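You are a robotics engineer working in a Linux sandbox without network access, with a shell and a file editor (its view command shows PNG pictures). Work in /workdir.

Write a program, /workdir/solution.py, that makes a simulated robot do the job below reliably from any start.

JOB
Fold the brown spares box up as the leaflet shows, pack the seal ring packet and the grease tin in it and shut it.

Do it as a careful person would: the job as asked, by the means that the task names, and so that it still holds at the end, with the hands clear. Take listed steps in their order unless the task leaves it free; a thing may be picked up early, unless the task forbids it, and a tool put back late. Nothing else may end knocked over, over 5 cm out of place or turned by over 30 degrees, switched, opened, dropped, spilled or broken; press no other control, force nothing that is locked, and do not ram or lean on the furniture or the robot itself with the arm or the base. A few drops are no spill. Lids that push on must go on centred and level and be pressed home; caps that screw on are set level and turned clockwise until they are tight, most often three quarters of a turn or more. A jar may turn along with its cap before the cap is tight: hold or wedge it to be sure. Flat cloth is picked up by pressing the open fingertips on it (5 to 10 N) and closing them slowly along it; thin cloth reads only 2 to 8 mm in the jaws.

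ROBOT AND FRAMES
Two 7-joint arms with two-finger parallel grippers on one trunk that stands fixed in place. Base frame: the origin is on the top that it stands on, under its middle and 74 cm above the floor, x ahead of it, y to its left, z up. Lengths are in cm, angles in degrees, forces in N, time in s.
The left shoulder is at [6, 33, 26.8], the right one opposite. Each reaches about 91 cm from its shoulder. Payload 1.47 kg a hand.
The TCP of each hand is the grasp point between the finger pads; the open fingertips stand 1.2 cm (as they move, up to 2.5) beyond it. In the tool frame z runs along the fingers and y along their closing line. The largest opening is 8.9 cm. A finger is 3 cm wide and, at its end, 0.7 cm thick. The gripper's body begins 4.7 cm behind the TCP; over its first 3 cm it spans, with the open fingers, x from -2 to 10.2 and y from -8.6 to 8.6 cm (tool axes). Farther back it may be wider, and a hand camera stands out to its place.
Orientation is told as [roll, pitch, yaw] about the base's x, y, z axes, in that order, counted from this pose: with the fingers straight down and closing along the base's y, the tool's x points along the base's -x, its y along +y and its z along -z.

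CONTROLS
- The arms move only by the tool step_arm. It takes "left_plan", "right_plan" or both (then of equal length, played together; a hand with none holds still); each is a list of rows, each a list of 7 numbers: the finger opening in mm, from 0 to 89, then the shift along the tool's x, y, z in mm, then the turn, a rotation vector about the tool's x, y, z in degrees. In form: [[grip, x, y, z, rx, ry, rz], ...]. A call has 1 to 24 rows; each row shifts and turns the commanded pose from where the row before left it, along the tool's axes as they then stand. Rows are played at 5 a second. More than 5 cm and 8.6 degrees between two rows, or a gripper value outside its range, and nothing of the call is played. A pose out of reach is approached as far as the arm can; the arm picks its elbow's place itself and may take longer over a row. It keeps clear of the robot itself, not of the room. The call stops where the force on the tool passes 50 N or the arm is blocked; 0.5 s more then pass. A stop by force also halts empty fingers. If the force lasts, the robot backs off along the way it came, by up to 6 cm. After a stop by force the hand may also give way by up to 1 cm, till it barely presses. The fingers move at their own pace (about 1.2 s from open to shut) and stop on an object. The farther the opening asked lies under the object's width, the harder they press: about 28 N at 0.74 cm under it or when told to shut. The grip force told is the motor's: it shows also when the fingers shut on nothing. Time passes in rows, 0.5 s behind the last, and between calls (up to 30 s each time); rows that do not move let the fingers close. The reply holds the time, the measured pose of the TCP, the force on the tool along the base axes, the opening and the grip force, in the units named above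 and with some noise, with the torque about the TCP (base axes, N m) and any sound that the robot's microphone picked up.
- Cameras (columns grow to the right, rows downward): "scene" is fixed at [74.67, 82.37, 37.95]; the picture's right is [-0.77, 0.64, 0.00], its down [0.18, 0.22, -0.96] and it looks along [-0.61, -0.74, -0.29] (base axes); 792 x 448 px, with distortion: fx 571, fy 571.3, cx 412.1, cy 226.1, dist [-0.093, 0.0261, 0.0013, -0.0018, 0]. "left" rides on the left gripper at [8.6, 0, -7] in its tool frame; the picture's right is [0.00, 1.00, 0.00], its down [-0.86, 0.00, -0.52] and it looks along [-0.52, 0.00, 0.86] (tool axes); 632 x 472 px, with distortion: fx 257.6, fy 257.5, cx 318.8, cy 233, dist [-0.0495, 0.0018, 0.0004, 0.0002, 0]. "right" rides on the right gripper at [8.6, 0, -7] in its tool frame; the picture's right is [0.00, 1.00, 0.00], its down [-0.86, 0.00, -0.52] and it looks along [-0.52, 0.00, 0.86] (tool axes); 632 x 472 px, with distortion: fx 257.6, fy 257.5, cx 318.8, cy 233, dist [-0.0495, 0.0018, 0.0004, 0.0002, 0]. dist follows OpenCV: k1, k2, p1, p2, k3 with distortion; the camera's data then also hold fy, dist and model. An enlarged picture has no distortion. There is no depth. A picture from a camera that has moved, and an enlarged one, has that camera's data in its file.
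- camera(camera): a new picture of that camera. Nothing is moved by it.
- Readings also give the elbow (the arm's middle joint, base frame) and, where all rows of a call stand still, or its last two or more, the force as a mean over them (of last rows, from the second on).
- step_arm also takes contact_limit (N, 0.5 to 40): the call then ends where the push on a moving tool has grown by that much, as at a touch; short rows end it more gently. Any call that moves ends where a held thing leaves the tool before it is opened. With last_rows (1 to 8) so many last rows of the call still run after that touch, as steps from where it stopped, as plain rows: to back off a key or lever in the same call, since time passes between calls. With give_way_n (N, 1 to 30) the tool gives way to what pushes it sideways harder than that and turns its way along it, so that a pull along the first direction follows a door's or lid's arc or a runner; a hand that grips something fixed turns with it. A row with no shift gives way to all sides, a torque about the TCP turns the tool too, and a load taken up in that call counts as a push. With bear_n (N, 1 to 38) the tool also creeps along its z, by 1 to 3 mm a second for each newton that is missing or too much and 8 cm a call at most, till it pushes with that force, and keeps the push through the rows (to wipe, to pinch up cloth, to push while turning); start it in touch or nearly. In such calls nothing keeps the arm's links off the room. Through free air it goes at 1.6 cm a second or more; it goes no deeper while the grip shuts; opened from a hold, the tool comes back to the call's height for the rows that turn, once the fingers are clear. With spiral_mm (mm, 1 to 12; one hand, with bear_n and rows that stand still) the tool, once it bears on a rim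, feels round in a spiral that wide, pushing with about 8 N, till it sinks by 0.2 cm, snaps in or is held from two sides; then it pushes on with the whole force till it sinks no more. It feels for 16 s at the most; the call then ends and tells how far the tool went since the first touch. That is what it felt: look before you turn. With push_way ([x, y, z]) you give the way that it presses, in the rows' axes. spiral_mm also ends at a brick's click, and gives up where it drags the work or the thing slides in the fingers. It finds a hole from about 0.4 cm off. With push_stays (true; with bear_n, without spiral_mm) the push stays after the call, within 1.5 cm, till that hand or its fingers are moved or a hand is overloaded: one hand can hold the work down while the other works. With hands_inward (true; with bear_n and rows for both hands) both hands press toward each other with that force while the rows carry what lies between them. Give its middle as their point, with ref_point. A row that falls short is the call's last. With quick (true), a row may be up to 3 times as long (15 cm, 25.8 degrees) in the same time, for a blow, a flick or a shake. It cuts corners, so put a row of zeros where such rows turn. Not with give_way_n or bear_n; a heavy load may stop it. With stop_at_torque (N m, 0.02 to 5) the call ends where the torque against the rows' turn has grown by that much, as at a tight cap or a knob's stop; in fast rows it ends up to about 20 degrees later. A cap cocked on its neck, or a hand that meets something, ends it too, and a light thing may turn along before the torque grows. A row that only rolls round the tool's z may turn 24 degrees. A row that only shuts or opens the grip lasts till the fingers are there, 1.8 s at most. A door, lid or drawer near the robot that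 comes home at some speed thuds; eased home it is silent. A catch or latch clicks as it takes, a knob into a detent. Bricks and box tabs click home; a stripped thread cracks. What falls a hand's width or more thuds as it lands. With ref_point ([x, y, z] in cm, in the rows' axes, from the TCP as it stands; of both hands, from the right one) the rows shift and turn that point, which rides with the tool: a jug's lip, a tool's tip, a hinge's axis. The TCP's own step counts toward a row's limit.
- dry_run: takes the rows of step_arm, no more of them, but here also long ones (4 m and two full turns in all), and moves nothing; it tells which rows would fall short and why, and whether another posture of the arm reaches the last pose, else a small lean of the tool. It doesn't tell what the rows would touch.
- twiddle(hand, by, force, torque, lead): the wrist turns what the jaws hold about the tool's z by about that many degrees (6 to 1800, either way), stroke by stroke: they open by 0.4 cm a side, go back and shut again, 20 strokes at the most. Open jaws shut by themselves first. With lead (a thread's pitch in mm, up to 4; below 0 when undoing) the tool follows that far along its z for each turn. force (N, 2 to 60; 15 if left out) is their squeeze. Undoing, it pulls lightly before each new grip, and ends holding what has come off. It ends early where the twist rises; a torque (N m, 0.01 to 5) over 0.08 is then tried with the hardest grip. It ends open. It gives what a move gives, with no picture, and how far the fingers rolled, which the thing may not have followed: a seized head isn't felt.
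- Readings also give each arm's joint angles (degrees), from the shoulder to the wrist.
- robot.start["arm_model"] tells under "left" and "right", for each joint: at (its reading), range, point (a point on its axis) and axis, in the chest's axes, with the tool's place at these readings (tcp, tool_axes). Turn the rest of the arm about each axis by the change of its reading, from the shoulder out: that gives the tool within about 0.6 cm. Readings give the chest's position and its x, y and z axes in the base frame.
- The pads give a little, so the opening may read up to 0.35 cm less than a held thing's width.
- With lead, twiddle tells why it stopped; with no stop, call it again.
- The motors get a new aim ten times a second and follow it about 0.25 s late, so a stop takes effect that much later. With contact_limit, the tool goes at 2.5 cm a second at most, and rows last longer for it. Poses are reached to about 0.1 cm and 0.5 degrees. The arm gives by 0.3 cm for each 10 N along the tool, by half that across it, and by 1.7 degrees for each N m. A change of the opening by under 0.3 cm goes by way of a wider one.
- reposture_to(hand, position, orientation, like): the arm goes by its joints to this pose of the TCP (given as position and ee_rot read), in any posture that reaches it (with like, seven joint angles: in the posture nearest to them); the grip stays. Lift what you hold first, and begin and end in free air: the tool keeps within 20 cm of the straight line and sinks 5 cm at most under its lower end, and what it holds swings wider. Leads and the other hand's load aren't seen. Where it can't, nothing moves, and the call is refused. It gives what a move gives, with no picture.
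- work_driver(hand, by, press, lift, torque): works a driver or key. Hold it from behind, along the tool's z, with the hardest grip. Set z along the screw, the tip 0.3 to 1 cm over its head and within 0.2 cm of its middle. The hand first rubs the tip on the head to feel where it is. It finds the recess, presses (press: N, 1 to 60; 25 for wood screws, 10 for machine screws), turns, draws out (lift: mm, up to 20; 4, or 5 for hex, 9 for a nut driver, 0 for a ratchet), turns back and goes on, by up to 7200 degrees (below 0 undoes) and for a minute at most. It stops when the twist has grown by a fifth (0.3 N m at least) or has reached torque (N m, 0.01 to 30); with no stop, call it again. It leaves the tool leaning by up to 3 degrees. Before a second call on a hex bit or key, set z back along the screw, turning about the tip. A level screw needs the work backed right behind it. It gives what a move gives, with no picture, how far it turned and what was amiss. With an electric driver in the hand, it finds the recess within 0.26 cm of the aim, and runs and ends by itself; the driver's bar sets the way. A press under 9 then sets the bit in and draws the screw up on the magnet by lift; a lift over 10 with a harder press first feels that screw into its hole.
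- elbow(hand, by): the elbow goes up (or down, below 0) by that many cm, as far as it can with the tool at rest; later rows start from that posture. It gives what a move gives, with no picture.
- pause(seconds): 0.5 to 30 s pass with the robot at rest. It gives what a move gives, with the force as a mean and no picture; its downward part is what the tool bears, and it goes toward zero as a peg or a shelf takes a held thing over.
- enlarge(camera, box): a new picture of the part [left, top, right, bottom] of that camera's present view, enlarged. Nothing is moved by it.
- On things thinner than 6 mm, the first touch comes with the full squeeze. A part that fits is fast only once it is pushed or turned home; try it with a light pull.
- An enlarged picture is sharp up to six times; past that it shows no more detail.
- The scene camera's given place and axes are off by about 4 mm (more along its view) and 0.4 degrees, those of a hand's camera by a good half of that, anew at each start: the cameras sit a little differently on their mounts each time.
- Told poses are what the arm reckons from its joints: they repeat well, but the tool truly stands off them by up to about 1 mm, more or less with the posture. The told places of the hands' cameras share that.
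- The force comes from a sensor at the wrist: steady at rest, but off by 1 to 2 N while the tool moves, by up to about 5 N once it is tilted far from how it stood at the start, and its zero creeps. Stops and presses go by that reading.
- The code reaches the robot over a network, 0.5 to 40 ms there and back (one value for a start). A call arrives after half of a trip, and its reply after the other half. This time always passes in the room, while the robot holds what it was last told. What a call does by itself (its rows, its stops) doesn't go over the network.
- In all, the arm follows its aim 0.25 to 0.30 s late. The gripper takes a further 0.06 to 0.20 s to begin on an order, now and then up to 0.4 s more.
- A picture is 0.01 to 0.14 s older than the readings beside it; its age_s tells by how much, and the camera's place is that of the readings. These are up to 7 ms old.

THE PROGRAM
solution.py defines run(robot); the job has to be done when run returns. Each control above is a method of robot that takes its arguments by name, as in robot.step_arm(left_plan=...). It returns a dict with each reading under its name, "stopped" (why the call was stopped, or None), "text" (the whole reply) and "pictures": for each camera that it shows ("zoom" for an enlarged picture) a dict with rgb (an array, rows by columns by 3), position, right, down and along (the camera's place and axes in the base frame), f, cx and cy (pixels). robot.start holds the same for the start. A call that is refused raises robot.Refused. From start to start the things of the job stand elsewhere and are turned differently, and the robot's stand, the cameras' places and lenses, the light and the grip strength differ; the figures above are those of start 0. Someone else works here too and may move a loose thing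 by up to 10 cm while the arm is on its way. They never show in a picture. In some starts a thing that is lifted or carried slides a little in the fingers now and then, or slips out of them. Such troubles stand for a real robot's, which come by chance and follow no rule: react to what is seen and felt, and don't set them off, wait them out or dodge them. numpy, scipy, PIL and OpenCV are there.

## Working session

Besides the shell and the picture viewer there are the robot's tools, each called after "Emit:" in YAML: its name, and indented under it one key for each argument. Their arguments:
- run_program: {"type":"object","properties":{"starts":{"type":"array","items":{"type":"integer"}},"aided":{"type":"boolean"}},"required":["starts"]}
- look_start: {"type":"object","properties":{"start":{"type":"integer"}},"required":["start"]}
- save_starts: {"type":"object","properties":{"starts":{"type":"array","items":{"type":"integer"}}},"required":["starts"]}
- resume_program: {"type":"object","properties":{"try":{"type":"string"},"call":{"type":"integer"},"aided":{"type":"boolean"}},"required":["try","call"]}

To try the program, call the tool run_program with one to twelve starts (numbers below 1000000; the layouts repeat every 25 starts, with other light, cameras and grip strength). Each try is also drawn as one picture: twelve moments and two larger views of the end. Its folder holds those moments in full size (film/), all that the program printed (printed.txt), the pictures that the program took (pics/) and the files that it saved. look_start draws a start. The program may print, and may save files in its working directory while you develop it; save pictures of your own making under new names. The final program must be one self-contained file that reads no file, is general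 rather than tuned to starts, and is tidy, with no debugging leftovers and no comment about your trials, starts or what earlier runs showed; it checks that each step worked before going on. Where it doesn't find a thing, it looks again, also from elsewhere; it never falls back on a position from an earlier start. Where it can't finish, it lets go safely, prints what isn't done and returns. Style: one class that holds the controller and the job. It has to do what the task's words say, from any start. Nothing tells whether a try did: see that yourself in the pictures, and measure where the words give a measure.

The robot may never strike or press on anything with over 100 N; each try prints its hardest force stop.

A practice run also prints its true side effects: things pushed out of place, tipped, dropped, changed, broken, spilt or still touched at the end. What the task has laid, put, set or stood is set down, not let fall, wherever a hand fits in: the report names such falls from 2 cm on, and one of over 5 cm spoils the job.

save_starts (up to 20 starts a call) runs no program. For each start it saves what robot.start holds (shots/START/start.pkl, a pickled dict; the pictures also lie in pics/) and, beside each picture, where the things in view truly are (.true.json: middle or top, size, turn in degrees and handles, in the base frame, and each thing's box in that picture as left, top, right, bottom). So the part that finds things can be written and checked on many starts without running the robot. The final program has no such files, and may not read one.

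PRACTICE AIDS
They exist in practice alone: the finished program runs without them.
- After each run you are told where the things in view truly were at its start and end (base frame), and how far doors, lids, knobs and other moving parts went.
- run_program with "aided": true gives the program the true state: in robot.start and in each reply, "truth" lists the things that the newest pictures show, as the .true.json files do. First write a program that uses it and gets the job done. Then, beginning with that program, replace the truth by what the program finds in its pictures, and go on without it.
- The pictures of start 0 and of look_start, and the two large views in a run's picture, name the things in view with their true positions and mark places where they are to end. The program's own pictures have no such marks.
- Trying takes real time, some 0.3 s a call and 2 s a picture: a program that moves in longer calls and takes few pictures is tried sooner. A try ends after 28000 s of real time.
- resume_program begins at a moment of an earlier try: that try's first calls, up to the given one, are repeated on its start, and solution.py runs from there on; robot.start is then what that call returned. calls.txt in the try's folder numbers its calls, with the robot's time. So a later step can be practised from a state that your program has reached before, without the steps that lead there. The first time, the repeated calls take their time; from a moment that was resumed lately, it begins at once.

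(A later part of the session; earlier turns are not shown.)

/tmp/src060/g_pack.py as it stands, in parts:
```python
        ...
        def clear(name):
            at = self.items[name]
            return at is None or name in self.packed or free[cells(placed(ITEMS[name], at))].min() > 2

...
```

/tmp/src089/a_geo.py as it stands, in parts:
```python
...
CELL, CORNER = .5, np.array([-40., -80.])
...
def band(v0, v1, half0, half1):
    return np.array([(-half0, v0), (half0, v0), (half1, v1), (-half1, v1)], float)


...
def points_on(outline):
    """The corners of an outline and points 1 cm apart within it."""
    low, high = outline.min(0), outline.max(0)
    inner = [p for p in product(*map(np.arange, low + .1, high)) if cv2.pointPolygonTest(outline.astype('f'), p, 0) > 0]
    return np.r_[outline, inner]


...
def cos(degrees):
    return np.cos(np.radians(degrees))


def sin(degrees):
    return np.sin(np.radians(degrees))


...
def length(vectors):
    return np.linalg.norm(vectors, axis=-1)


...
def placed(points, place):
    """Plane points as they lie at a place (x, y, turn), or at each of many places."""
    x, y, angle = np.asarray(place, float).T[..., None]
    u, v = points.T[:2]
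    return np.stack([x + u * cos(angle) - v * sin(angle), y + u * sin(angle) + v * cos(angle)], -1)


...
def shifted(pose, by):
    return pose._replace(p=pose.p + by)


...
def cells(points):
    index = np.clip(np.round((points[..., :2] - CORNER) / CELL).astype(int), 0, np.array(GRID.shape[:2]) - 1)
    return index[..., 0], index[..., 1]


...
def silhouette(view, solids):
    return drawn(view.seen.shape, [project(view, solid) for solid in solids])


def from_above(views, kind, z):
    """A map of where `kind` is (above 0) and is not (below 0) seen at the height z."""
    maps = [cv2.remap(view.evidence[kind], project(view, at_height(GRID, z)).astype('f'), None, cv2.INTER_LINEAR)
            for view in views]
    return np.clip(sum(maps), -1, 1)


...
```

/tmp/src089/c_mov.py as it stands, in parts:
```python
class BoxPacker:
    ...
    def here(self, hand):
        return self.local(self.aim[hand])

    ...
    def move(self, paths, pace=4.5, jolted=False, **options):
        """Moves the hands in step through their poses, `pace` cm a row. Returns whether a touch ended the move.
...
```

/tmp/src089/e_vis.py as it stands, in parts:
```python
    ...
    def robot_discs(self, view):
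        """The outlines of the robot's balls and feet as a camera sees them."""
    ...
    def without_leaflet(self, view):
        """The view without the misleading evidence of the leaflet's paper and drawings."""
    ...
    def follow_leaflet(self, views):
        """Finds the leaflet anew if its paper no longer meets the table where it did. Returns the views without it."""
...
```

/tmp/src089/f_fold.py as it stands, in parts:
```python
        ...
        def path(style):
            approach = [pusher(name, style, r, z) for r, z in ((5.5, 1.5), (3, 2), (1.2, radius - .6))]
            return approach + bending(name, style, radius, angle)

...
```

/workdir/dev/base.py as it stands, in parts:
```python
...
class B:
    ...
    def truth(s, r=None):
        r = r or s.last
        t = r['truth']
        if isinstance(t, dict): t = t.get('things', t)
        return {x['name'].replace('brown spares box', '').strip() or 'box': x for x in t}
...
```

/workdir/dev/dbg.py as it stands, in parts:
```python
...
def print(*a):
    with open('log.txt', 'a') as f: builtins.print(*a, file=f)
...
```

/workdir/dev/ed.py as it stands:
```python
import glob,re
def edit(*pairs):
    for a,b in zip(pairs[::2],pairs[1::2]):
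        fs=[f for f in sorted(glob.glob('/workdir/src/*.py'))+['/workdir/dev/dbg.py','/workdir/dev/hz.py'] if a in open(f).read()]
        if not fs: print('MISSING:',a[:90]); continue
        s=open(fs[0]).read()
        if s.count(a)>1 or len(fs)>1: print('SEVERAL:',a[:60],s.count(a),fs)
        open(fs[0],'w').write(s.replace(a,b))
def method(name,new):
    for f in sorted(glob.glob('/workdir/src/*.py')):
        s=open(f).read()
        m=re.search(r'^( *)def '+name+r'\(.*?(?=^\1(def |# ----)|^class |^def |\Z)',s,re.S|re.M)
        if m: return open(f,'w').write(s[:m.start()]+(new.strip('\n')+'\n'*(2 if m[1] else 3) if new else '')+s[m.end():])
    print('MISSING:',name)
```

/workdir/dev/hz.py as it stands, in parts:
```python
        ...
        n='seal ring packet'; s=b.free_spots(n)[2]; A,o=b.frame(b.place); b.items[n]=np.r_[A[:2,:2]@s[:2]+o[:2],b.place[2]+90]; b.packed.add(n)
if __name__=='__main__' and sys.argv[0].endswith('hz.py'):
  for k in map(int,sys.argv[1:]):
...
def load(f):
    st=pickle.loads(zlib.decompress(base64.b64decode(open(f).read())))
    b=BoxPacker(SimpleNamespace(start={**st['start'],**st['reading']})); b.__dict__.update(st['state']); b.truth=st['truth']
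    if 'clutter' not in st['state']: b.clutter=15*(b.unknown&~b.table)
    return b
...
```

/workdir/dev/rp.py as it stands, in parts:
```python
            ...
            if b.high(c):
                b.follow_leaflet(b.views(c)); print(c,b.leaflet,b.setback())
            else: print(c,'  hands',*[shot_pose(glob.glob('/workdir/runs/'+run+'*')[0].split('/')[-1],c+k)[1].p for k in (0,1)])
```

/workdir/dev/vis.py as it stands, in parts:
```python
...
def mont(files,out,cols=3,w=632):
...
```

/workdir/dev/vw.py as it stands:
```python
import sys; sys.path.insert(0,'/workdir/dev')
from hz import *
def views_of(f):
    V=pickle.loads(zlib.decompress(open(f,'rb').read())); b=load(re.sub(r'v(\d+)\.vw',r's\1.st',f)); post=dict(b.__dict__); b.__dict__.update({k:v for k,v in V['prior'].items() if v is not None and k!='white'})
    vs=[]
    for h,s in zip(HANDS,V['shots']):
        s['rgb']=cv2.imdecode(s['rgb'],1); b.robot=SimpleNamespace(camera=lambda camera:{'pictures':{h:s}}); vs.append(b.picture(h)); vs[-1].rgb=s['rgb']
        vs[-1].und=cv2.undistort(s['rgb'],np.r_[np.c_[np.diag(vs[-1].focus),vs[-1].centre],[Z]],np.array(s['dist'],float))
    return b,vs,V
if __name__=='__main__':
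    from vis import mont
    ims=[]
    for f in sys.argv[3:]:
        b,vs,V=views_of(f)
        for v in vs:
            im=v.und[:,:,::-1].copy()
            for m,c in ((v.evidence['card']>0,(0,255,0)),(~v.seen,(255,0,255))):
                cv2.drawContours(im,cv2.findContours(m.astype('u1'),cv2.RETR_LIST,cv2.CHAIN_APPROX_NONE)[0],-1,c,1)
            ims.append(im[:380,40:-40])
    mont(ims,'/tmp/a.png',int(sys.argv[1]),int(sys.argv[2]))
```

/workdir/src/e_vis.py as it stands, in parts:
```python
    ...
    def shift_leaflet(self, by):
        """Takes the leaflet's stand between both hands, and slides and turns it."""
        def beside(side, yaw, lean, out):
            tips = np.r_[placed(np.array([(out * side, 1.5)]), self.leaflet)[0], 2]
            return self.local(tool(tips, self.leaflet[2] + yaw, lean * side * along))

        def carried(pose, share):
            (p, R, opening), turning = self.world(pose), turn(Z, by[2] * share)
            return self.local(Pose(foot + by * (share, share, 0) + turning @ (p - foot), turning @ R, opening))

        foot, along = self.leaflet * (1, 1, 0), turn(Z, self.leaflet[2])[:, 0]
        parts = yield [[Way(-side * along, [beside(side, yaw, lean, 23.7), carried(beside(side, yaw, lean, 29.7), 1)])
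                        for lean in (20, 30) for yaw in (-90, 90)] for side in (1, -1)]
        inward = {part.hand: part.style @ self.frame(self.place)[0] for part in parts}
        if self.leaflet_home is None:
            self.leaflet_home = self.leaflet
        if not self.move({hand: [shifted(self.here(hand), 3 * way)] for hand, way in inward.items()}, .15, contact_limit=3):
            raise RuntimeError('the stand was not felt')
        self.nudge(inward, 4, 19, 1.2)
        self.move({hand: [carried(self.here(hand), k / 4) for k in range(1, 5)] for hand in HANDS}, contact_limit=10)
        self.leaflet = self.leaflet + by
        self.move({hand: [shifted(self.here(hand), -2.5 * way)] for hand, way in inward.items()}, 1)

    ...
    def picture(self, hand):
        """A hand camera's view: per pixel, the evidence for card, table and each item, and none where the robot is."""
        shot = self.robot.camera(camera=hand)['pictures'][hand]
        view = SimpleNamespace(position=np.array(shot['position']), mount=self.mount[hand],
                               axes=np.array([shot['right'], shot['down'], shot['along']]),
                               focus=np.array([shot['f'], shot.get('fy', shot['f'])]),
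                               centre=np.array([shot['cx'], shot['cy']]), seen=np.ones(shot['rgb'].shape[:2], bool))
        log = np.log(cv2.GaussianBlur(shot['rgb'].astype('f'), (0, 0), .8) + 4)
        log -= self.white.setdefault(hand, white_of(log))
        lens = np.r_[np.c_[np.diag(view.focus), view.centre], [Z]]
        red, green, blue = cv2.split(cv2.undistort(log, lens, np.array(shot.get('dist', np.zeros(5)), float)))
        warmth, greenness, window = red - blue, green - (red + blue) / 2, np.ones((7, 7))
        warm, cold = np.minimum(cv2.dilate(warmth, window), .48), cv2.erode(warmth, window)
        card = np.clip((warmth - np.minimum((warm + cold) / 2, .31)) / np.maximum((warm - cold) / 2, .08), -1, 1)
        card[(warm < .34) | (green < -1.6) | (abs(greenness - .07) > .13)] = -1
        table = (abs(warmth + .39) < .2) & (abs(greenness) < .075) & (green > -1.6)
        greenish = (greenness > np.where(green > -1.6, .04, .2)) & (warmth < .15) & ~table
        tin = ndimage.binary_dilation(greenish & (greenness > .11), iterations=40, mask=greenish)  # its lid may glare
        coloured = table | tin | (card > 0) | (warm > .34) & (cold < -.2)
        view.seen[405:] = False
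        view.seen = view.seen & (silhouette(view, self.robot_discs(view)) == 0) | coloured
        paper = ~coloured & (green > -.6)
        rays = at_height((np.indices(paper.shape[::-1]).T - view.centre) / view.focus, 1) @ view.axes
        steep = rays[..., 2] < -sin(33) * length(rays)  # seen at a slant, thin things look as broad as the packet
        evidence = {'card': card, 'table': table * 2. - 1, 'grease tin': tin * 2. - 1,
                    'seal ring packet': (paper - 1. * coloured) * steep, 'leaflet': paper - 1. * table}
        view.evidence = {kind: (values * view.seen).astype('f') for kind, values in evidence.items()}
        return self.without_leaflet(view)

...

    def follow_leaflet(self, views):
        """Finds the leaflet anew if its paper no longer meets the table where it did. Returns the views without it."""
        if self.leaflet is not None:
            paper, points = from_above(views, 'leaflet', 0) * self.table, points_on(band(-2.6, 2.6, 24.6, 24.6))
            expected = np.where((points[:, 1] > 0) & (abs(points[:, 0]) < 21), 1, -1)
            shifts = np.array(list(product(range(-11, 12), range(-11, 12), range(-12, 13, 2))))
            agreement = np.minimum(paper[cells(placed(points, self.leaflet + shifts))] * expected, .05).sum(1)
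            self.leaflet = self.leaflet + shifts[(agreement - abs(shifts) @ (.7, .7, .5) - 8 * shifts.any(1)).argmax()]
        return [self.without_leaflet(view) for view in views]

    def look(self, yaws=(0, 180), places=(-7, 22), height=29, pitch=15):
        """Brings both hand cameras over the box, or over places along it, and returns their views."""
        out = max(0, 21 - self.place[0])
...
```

```bash
cd /workdir; cat > dev/lfc.py <<'EOF'
import sys; sys.path.insert(0,'/workdir/dev')
from vw import *
out={}
for r in sys.argv[2:]:
    fs=sorted(glob.glob(f'{r}/v*.vw'),key=lambda f:int(re.findall(r'v(\d+)\.vw',f)[0]))
    for f in fs:
        try: b,vs,V=views_of(f)
        except Exception as e: print(f,e); continue
        if b.leaflet is None: continue
        T=b.truth.get('leaflet'); true=np.r_[placed(np.array([[0,-9.6]]),np.r_[T['centre'][:2],T['yaw']])[0],T['yaw']%360] if T else None
        out.setdefault(r,[]).append(dict(n=f.split('/')[-1][1:-3],prior=b.leaflet,true=true,paper=(from_above(vs,'leaflet',0)*b.table).astype('f2'),card=from_above(vs,'card',0).astype('f2')))
pickle.dump(out,open(sys.argv[1],'wb'))
EOF
(time python3 dev/lfc.py /tmp/lf1.pk runs/075_start49 runs/076_start* runs/077_start* ) > /tmp/o1 2>&1 &
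(time python3 dev/lfc.py /tmp/lf2.pk runs/081_start* runs/088_start* runs/073_start* ) > /tmp/o2 2>&1; wait; tail -4 /tmp/o1 /tmp/o2 2>/dev/null || (tail -n4 /tmp/o1; tail -n4 /tmp/o2); grep -H "BUMP.*leaflet" runs/07[3-9]*/log.txt runs/08*/log.txt | cut -c1-100 | head -50
```

```text
real	1m29.676s
user	0m56.610s
sys	0m3.136s

real	1m16.298s
user	0m50.304s
sys	0m2.467s
runs/073_start59/log.txt:   BUMP 113 leaflet [1.  0.2 0.  0.2] reposture_to right [  39.8  -53.9  -4
runs/073_start61/log.txt:   BUMP 283 leaflet [ 0.5 -0.2  0.  -0.2] step_arm None [ 111.6   19.4  -86
runs/073_start63/log.txt:   BUMP 287 leaflet [-1.3 -6.4  0.  -0.6] reposture_to right [  63.6  -28. 
runs/075_start49/log.txt:   BUMP 35 leaflet [0.  0.4 0.  0. ] step_arm None [  84.6  -60.3  -90.9  1
runs/075_start49/log.txt:   BUMP 38 leaflet [9.5 0.  0.  0. ] step_arm None [  87.8  -58.3  -89.9  1
runs/075_start49/log.txt:   BUMP 983 leaflet [ 0.1 -0.4  0.   0. ] step_arm None [ 74.2 -96.2 -90.5 
runs/075_start49/log.txt:   BUMP 985 leaflet [-9.4  0.   0.   0. ] step_arm None [ 77.5 -95.4 -90.7 
runs/076_start74/log.txt:   BUMP 40 leaflet [10.  0.  0.  0.] step_arm None [  88.4  -57.7  -90.6  1
runs/076_start74/log.txt:   BUMP 1022 leaflet [-9.9  0.   0.   0. ] step_arm None [-60.1   0.   54.5
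runs/077_start86/log.txt:   BUMP 110 leaflet [0.1 0.3 0.  0.2] reposture_to right [ 62.4 -39.6 -71. 
runs/077_start86/log.txt:   BUMP 871 leaflet [ 0.5 -0.1  0.  -0.2] step_arm None [ 48.5  -7.3  -0.2 
runs/077_start86/log.txt:   BUMP 874 leaflet [ 0.4 -0.1  0.  -0.2] step_arm None [ 47.6   9.5   0.7 
runs/077_start93/log.txt:   BUMP 25 leaflet [ 0.  -0.4  0.   0. ] step_arm None [ 143.6  -46.  -114.
runs/077_start93/log.txt:   BUMP 27 leaflet [5.4 2.  0.  2.4] step_arm None [ 146.9  -45.6 -114.8  1
runs/077_start93/log.txt:   BUMP 842 leaflet [0.3 0.2 0.  0. ] step_arm None [102.3  57.3 -89.5 144.
runs/077_start93/log.txt:   BUMP 845 leaflet [-5.5 -2.   0.  -2.4] step_arm None [104.7  58.2 -88.8 
runs/077_start99/log.txt:   BUMP 56 leaflet [10.  0.  0.  0.] step_arm None [  26.7   10.2  -47.5  1
runs/077_start99/log.txt:   BUMP 1013 leaflet [-0.6  0.1  0.   0. ] step_arm None [  78.4  -93.1  -9
runs/077_start99/log.txt:   BUMP 1039 leaflet [-9.8  0.1  0.   0. ] step_arm None [ 78.6 -67.7 -93. 
runs/088_start134/log.txt:   BUMP 53 leaflet [ 0.3 -0.1  0.   0. ] step_arm None [ 38.5   0.8   8.  
```

```bash
cd /workdir; cat > dev/lfx.py <<'EOF'
import sys; sys.path.insert(0,'/workdir/dev')
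from hz import *
D={**pickle.load(open('/tmp/lf1.pk','rb')),**pickle.load(open('/tmp/lf2.pk','rb'))}
points=points_on(band(-2.6, 2.6, 24.6, 24.6)); expected = np.where((points[:, 1] > 0) & (abs(points[:, 0]) < 21), 1, -1)
SH=np.array(list(product(range(-11, 12), range(-11, 12), range(-12, 13, 2))))
def old(L,paper):
    a=np.minimum(paper[cells(placed(points, L + SH))] * expected, .05).sum(1)
    return L+SH[(a - abs(SH) @ (.7, .7, .5) - 8 * SH.any(1)).argmax()]
def edge(L,paper,sh):
    foot=np.c_[np.arange(-20,21),np.zeros(41)]
    inner,outer=(paper[cells(placed(foot+(0,d),L+sh))] for d in (1,-1))
    return ((inner>0)&(outer<0)).sum(1)
def new(L,paper,N=15):
    sh=SH[(edge(L,paper,SH)>N)|~SH.any(1)]
    a=np.minimum(paper[cells(placed(points, L + sh))] * expected, .05).sum(1)
    return L+sh[(a - abs(sh) @ (.7, .7, .5) - 8 * sh.any(1)).argmax()]
if __name__=='__main__':
  rng=np.random.default_rng(0); tot=Counter()
  for r,vs in sorted(D.items()):
    if vs[0]['true'] is None: continue
    line=[]; c=Counter()
    for v in vs:
        if v['true'] is None: continue
        p=v['paper'].astype('f'); T=v['true']
        e=edge(T,p,SH); far=abs(SH[:,0])>4
        line.append('%d/%d'%(e[~SH.any(1)][0],e[far&(abs(SH[:,2])<8)].max()))
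        for k in range(2):
            L=T+rng.uniform(-1,1,3)*(.6,.8,1.2)
            for f in old,new: c[f.__name__+' false']+=length((f(L,p)-T)[:2])>2.5
            a=rng.uniform(0,360); L=T+np.r_[rng.uniform(4,10)*np.array([cos(a),sin(a)]),rng.uniform(-6,6)]
            for f in old,new: c[f.__name__+' found']+=length((f(L,p)-T)[:2])<2.5
            c['n']+=1
    print(r[5:],'A' if sin(T[2])>0 else 'B',(vs[0]['prior']-vs[0]['true']),dict(c),' '.join(line[:14]),flush=True); tot+=c
  print(tot)
EOF
time python3 dev/lfx.py | sed "s/'//g" | cut -c1-200
```

```text
073_start59 B [ 0.1 -0.  -1. ] {old false: np.int64(0), new false: np.int64(0), old found: np.int64(53), new found: np.int64(59), n: 66} 38/0 11/1 11/1 11/1 41/2 41/2 41/1 41/1 41/1 41/2 41/0 41/2 41/
073_start60 A [-0.5  0.  -1. ] {old false: np.int64(0), new false: np.int64(0), old found: np.int64(17), new found: np.int64(17), n: 24} 11/0 23/4 21/1 26/1 13/6 30/5 28/4 18/0 26/7 28/1 0/0 28/7
073_start61 B [ 0.3 -0.4 -1. ] {old false: np.int64(1), new false: np.int64(0), old found: np.int64(42), new found: np.int64(54), n: 70} 41/1 40/4 41/4 40/2 24/1 19/0 24/0 28/3 28/0 29/3 30/1 28/2 38/
073_start63 B [-0.  -0.4 -1. ] {old false: np.int64(0), new false: np.int64(0), old found: np.int64(47), new found: np.int64(54), n: 54} 40/1 40/3 25/2 29/2 39/3 41/2 41/2 41/2 40/2 41/2 28/3 40/2 39/
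073_start66 B [ 0.1  0.2 -1. ] {old false: np.int64(0), new false: np.int64(0), old found: np.int64(43), new found: np.int64(52), n: 52} 41/3 41/1 41/2 37/3 41/3 41/3 41/0 41/2 34/3 41/3 41/2 41/3 41/
073_start67 B [-0.  -0.7  0. ] {old false: np.int64(1), new false: np.int64(1), old found: np.int64(37), new found: np.int64(43), n: 50} 41/3 36/2 24/2 21/0 40/1 41/0 31/1 34/1 29/2 30/2 26/2 26/2 26/
073_start68 B [0.3 0.3 0. ] {old false: np.int64(0), new false: np.int64(0), old found: np.int64(25), new found: np.int64(25), n: 26} 33/7 37/6 30/4 37/6 41/5 38/6 22/4 31/6 33/5 33/5 36/6 28/6 25/5
075_start49 B [-0.1 -0.3  0. ] {old false: np.int64(2), new false: np.int64(1), old found: np.int64(55), new found: np.int64(62), n: 68} 41/3 41/3 41/1 41/1 41/2 41/4 41/2 33/3 40/3 41/3 41/3 37/0 18/
076_start52 A [-0.3  0.4  0. ] {old false: np.int64(0), new false: np.int64(0), old found: np.int64(37), new found: np.int64(36), n: 44} 18/1 23/1 17/1 21/1 9/1 9/1 17/1 22/1 30/2 31/1 30/1 30/1 36/1 
076_start53 A [-0.5 -0.4  1. ] {old false: np.int64(8), new false: np.int64(1), old found: np.int64(25), new found: np.int64(25), n: 52} 4/1 19/5 33/11 6/6 3/1 31/11 8/7 10/7 30/11 26/9 11/7 31/10 28/
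076_start68 B [0.3 0.8 0. ] {old false: np.int64(0), new false: np.int64(0), old found: np.int64(11), new found: np.int64(11), n: 12} 29/5 34/7 37/5 33/6 36/8 31/7
076_start70 A [-0.4 -0.2  0. ] {old false: np.int64(2), new false: np.int64(1), old found: np.int64(29), new found: np.int64(26), n: 40} 23/0 24/0 35/0 37/2 26/0 26/0 26/0 37/1 38/1 27/0 37/1 37/1 15/
076_start74 B [-0.1  0.1  0. ] {old false: np.int64(1), new false: np.int64(1), old found: np.int64(60), new found: np.int64(65), n: 72} 41/3 41/3 41/0 41/2 41/2 41/3 41/3 41/3 41/0 30/2 41/2 41/0 41/
077_start80 B [ 0.1 -0.   1. ] {old false: np.int64(0), new false: np.int64(0), old found: np.int64(57), new found: np.int64(58), n: 64} 33/2 41/3 40/3 39/2 41/2 38/2 37/2 39/3 41/3 40/2 35/3 41/2 39/
077_start86 B [ 0.3  0.1 -1. ] {old false: np.int64(1), new false: np.int64(1), old found: np.int64(56), new found: np.int64(65), n: 70} 41/2 41/2 38/3 41/2 41/2 41/2 28/2 28/1 24/2 30/1 34/3 34/2 24/
077_start88 B [-0.  -0.4 -1. ] {old false: np.int64(0), new false: np.int64(0), old found: np.int64(43), new found: np.int64(47), n: 50} 41/1 28/1 31/2 39/2 41/2 39/2 39/2 39/2 40/2 39/2 38/2 37/2 28/
077_start93 B [-0.1  0.1  0. ] {old false: np.int64(0), new false: np.int64(0), old found: np.int64(48), new found: np.int64(59), n: 62} 35/0 34/0 32/0 39/2 41/1 41/2 41/3 41/3 33/2 40/1 34/2 41/2 41/
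077_start95 A [-0.4 -0.2  0. ] {old false: np.int64(2), new false: np.int64(2), old found: np.int64(14), new found: np.int64(12), n: 42} 24/0 37/2 24/0 25/0 25/0 24/0 24/0 15/0 24/0 24/0 24/0 23/0 0/0
077_start99 B [-0.1  0.1  0. ] {old false: np.int64(0), new false: np.int64(0), old found: np.int64(69), new found: np.int64(72), n: 76} 41/0 41/2 41/1 41/3 41/3 41/3 41/0 41/1 41/3 41/1 28/1 22/2 41/
081_start107 A [-0.3 -0.2 -1. ] {old false: np.int64(3), new false: np.int64(3), old found: np.int64(44), new found: np.int64(40), n: 56} 19/7 19/8 13/5 13/2 37/9 29/8 37/10 38/12 37/11 37/11 38/11 38
081_start112 A [-0.6 -0.   1. ] {old false: np.int64(2), new false: np.int64(2), old found: np.int64(28), new found: np.int64(25), n: 44} 17/7 0/1 0/1 0/1 0/0 31/8 30/9 31/8 31/10 21/10 12/4 12/4 14/9
081_start120 A [-0.4 -0.2  0. ] {old false: np.int64(13), new false: np.int64(13), old found: np.int64(21), new found: np.int64(12), n: 40} 24/0 23/0 23/0 22/0 15/3 15/3 15/3 23/0 22/0 22/0 21/0 0/0 1
088_start134 B [ 0.1 -0.   1. ] {old false: np.int64(0), new false: np.int64(0), old found: np.int64(48), new found: np.int64(50), n: 60} 38/3 12/1 11/2 11/1 22/3 40/3 36/2 36/1 36/1 36/1 37/2 39/3 29
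088_start139 A [-0.2  0.7 -1. ] {old false: np.int64(5), new false: np.int64(5), old found: np.int64(32), new found: np.int64(31), n: 52} 0/0 0/0 22/1 1/3 30/0 0/0 32/0 32/1 33/1 32/1 31/1 33/1 28/2 2
Counter({n: 1246, new found: np.int64(1000), old found: np.int64(941), old false: np.int64(41), new false: np.int64(31)})
real	5m5.843s
user	4m14.288s
sys	0m27.480s
```

```bash
cd /workdir; cat > /tmp/t.py <<'EOF'
import sys; sys.path.insert(0,'/workdir/dev')
from lfx import *
import vis
ims=[]; rng=np.random.default_rng(0)
for r in '081_start120 088_start139 081_start107 075_start49 073_start67 076_start74 077_start86 081_start112'.split():
    k=0
    for v in D['runs/'+r]:
        if v['true'] is None: continue
        p=v['paper'].astype('f'); T=v['true']
        for _ in range(3):
            L=T+rng.uniform(-1,1,3)*(.6,.8,1.2); N=new(L,p)
            if length((N-T)[:2])>2.5 and k<2:
                k+=1; print(r,v['n'],T,N-T)
                im=np.dstack([p*100+128]*3).astype('u1'); im=cv2.resize(im,None,fx=3,fy=3,interpolation=0)
                for P,c in (T,(0,255,0)),(N,(0,0,255)):
                    cv2.polylines(im,[(((placed(band(0,2.6,21,21),P)-CORNER)/CELL+.5)*3)[:,::-1].astype('i')],1,c)
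                c=((T[:2]-CORNER)/CELL*3).astype(int); ims.append(im[max(0,c[0]-120):c[0]+120,max(0,c[1]-220):c[1]+220]); break
vis.mont(ims,'/tmp/a.png',4,440)
EOF
python3 /tmp/t.py
```

```text
081_start120 126 [-11.1  -8.8  92. ] [-0.4 -8.7 -1.6]
081_start120 231 [-11.1  -8.8  92. ] [ 0.4 -8.4 -1.1]
088_start139 423 [-12.3  19.3  97. ] [ 0.5 -2.7  0.8]
088_start139 558 [-12.3  19.3  97. ] [-0.6  3.5  0.9]
081_start107 44 [-12.2   8.2  77. ] [1.6 6.6 0.8]
081_start107 412 [-12.2   8.2  77. ] [ 0.3  2.5 -0.6]
073_start67 195 [ 34.5 -22.8 266. ] [ 0.5  2.8 -1.6]
081_start112 594 [-9.9 26.5 75. ] [-0.2  2.8  1.4]
```

View /tmp/a.png

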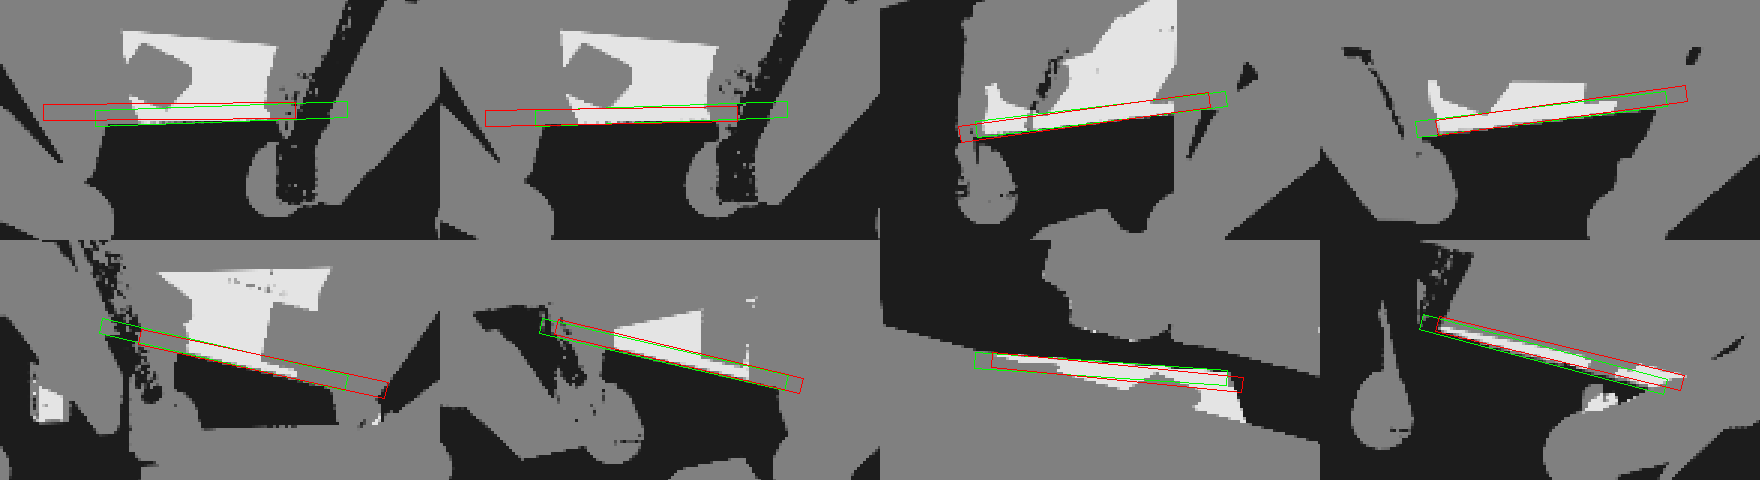

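```bash
cd /workdir; cat > /tmp/e.py <<'EOF'
exec(open('dev/ed.py').read())
edit("""        view.seen[405:] = False
        view.seen = view.seen & (silhouette(view, self.robot_discs(view)) == 0) | coloured
""","""        clear = silhouette(view, self.robot_discs(view)) == 0
        clear[405:] = False
        view.seen = clear | coloured
""",
"""'leaflet': paper - 1. * table}""","""'leaflet': (paper - 1. * table) * clear}""")
method('follow_leaflet','''    def follow_leaflet(self, views):
        """Finds the leaflet anew if its paper clearly meets the table elsewhere now. Returns the views without it."""
        if self.leaflet is not None:
            paper, points = from_above(views, 'leaflet', 0) * self.table, points_on(band(-2.6, 2.6, 24.6, 24.6))
            shifts = np.array(list(product(range(-11, 12), range(-11, 12), range(-12, 13, 2))))
            behind, ahead = (paper[cells(placed(np.c_[-20:21, np.full(41, v)], self.leaflet + shifts))] for v in (1, -1))
            shifts = shifts[(((behind > 0) & (ahead < 0)).sum(1) > 15) | ~shifts.any(1)]
            expected = np.where((points[:, 1] > 0) & (abs(points[:, 0]) < 21), 1, -1)
            agreement = np.minimum(paper[cells(placed(points, self.leaflet + shifts))] * expected, .05).sum(1)
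            self.leaflet = self.leaflet + shifts[(agreement - abs(shifts) @ (.7, .7, .5) - 8 * shifts.any(1)).argmax()]
        return [self.without_leaflet(view) for view in views]
''')
edit("""        if self.leaflet_home is None:
            self.leaflet_home = self.leaflet
        if not self.move({hand: [shifted(self.here(hand), 3 * way)] for hand, way in inward.items()}, .15, contact_limit=3):
            raise RuntimeError('the stand was not felt')
""","""        if not self.move({hand: [shifted(self.here(hand), 3 * way)] for hand, way in inward.items()}, .15, contact_limit=3):
            raise RuntimeError('the stand was not felt')
        if self.leaflet_home is None:
            self.leaflet_home = self.leaflet
""")
EOF
python3 /tmp/e.py; diff -r /tmp/src089 src | head -60
(python3 dev/lfc.py /tmp/lf1.pk runs/075_start49 runs/076_start* runs/077_start* ) > /tmp/o1 2>&1 &
(python3 dev/lfc.py /tmp/lf2.pk runs/081_start* runs/088_start* runs/073_start* ) > /tmp/o2 2>&1; wait; cat /tmp/o1 /tmp/o2 | head
sed -i 's/for f in old,new:/for f in new,:/' dev/lfx.py; python3 dev/lfx.py | sed "s/'//g; s/np.int64//g" | cut -c1-90
```

```text
diff -r /tmp/src089/e_vis.py src/e_vis.py
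25,26d24
<         if self.leaflet_home is None:
<             self.leaflet_home = self.leaflet
28a27,28
>         if self.leaflet_home is None:
>             self.leaflet_home = self.leaflet
70,71c70,72
<         view.seen[405:] = False
<         view.seen = view.seen & (silhouette(view, self.robot_discs(view)) == 0) | coloured
---
>         clear = silhouette(view, self.robot_discs(view)) == 0
>         clear[405:] = False
>         view.seen = clear | coloured
76c77
<                     'seal ring packet': (paper - 1. * coloured) * steep, 'leaflet': paper - 1. * table}
---
>                     'seal ring packet': (paper - 1. * coloured) * steep, 'leaflet': (paper - 1. * table) * clear}
100c101
<         """Finds the leaflet anew if its paper no longer meets the table where it did. Returns the views without it."""
---
>         """Finds the leaflet anew if its paper clearly meets the table elsewhere now. Returns the views without it."""
103d103
<             expected = np.where((points[:, 1] > 0) & (abs(points[:, 0]) < 21), 1, -1)
104a105,107
>             behind, ahead = (paper[cells(placed(np.c_[-20:21, np.full(41, v)], self.leaflet + shifts))] for v in (1, -1))
>             shifts = shifts[(((behind > 0) & (ahead < 0)).sum(1) > 15) | ~shifts.any(1)]
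>             expected = np.where((points[:, 1] > 0) & (abs(points[:, 0]) < 21), 1, -1)
073_start59 B [ 0.1 -0.  -1. ] {new false: (0), new found: (57), n: 66} 38/0 11/1 11/1 11/
073_start60 A [-0.5  0.  -1. ] {new false: (0), new found: (15), n: 24} 10/0 23/3 22/1 25/
073_start61 B [ 0.3 -0.4 -1. ] {new false: (0), new found: (53), n: 70} 41/1 40/4 41/4 40/
073_start63 B [-0.  -0.4 -1. ] {new false: (0), new found: (54), n: 54} 40/3 40/3 25/2 29/
073_start66 B [ 0.1  0.2 -1. ] {new false: (0), new found: (52), n: 52} 41/3 41/1 41/2 37/
073_start67 B [-0.  -0.7  0. ] {new false: (1), new found: (43), n: 50} 41/3 36/2 24/2 21/
073_start68 B [0.3 0.3 0. ] {new false: (0), new found: (25), n: 26} 33/7 37/6 30/4 37/6 4
075_start49 B [-0.1 -0.3  0. ] {new false: (1), new found: (60), n: 68} 41/3 41/3 41/1 41/
076_start52 A [-0.3  0.4  0. ] {new false: (0), new found: (32), n: 44} 17/1 26/1 17/1 25/
076_start53 A [-0.5 -0.4  1. ] {new false: (0), new found: (27), n: 52} 4/1 18/5 34/10 6/6
076_start68 B [0.3 0.8 0. ] {new false: (0), new found: (11), n: 12} 29/5 34/7 37/5 33/6 3
076_start70 A [-0.4 -0.2  0. ] {new false: (0), new found: (22), n: 40} 21/0 22/0 38/2 38/
076_start74 B [-0.1  0.1  0. ] {new false: (1), new found: (64), n: 72} 41/3 41/3 41/0 41/
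077_start80 B [ 0.1 -0.   1. ] {new false: (0), new found: (58), n: 64} 33/2 41/3 40/3 39/
077_start86 B [ 0.3  0.1 -1. ] {new false: (1), new found: (64), n: 70} 41/2 41/2 38/3 41/
077_start88 B [-0.  -0.4 -1. ] {new false: (0), new found: (46), n: 50} 41/3 28/2 31/2 39/
077_start93 B [-0.1  0.1  0. ] {new false: (0), new found: (59), n: 62} 35/0 34/0 32/0 39/
077_start95 A [-0.4 -0.2  0. ] {new false: (0), new found: (13), n: 42} 22/0 37/3 22/0 24/
077_start99 B [-0.1  0.1  0. ] {new false: (0), new found: (72), n: 76} 41/0 41/4 41/1 41/
081_start107 A [-0.3 -0.2 -1. ] {new false: (0), new found: (36), n: 56} 18/7 18/8 12/4 13
081_start112 A [-0.6 -0.   1. ] {new false: (0), new found: (25), n: 44} 17/7 0/1 0/1 0/1 
081_start120 A [-0.4 -0.2  0. ] {new false: (3), new found: (12), n: 40} 23/0 22/0 22/0 21
088_start134 B [ 0.1 -0.   1. ] {new false: (0), new found: (50), n: 60} 38/3 12/1 11/2 11
088_start139 A [-0.2  0.7 -1. ] {new false: (2), new found: (26), n: 52} 0/0 0/0 20/0 0/3 
Counter({n: 1246, new found: (976), new false: (9)})
```

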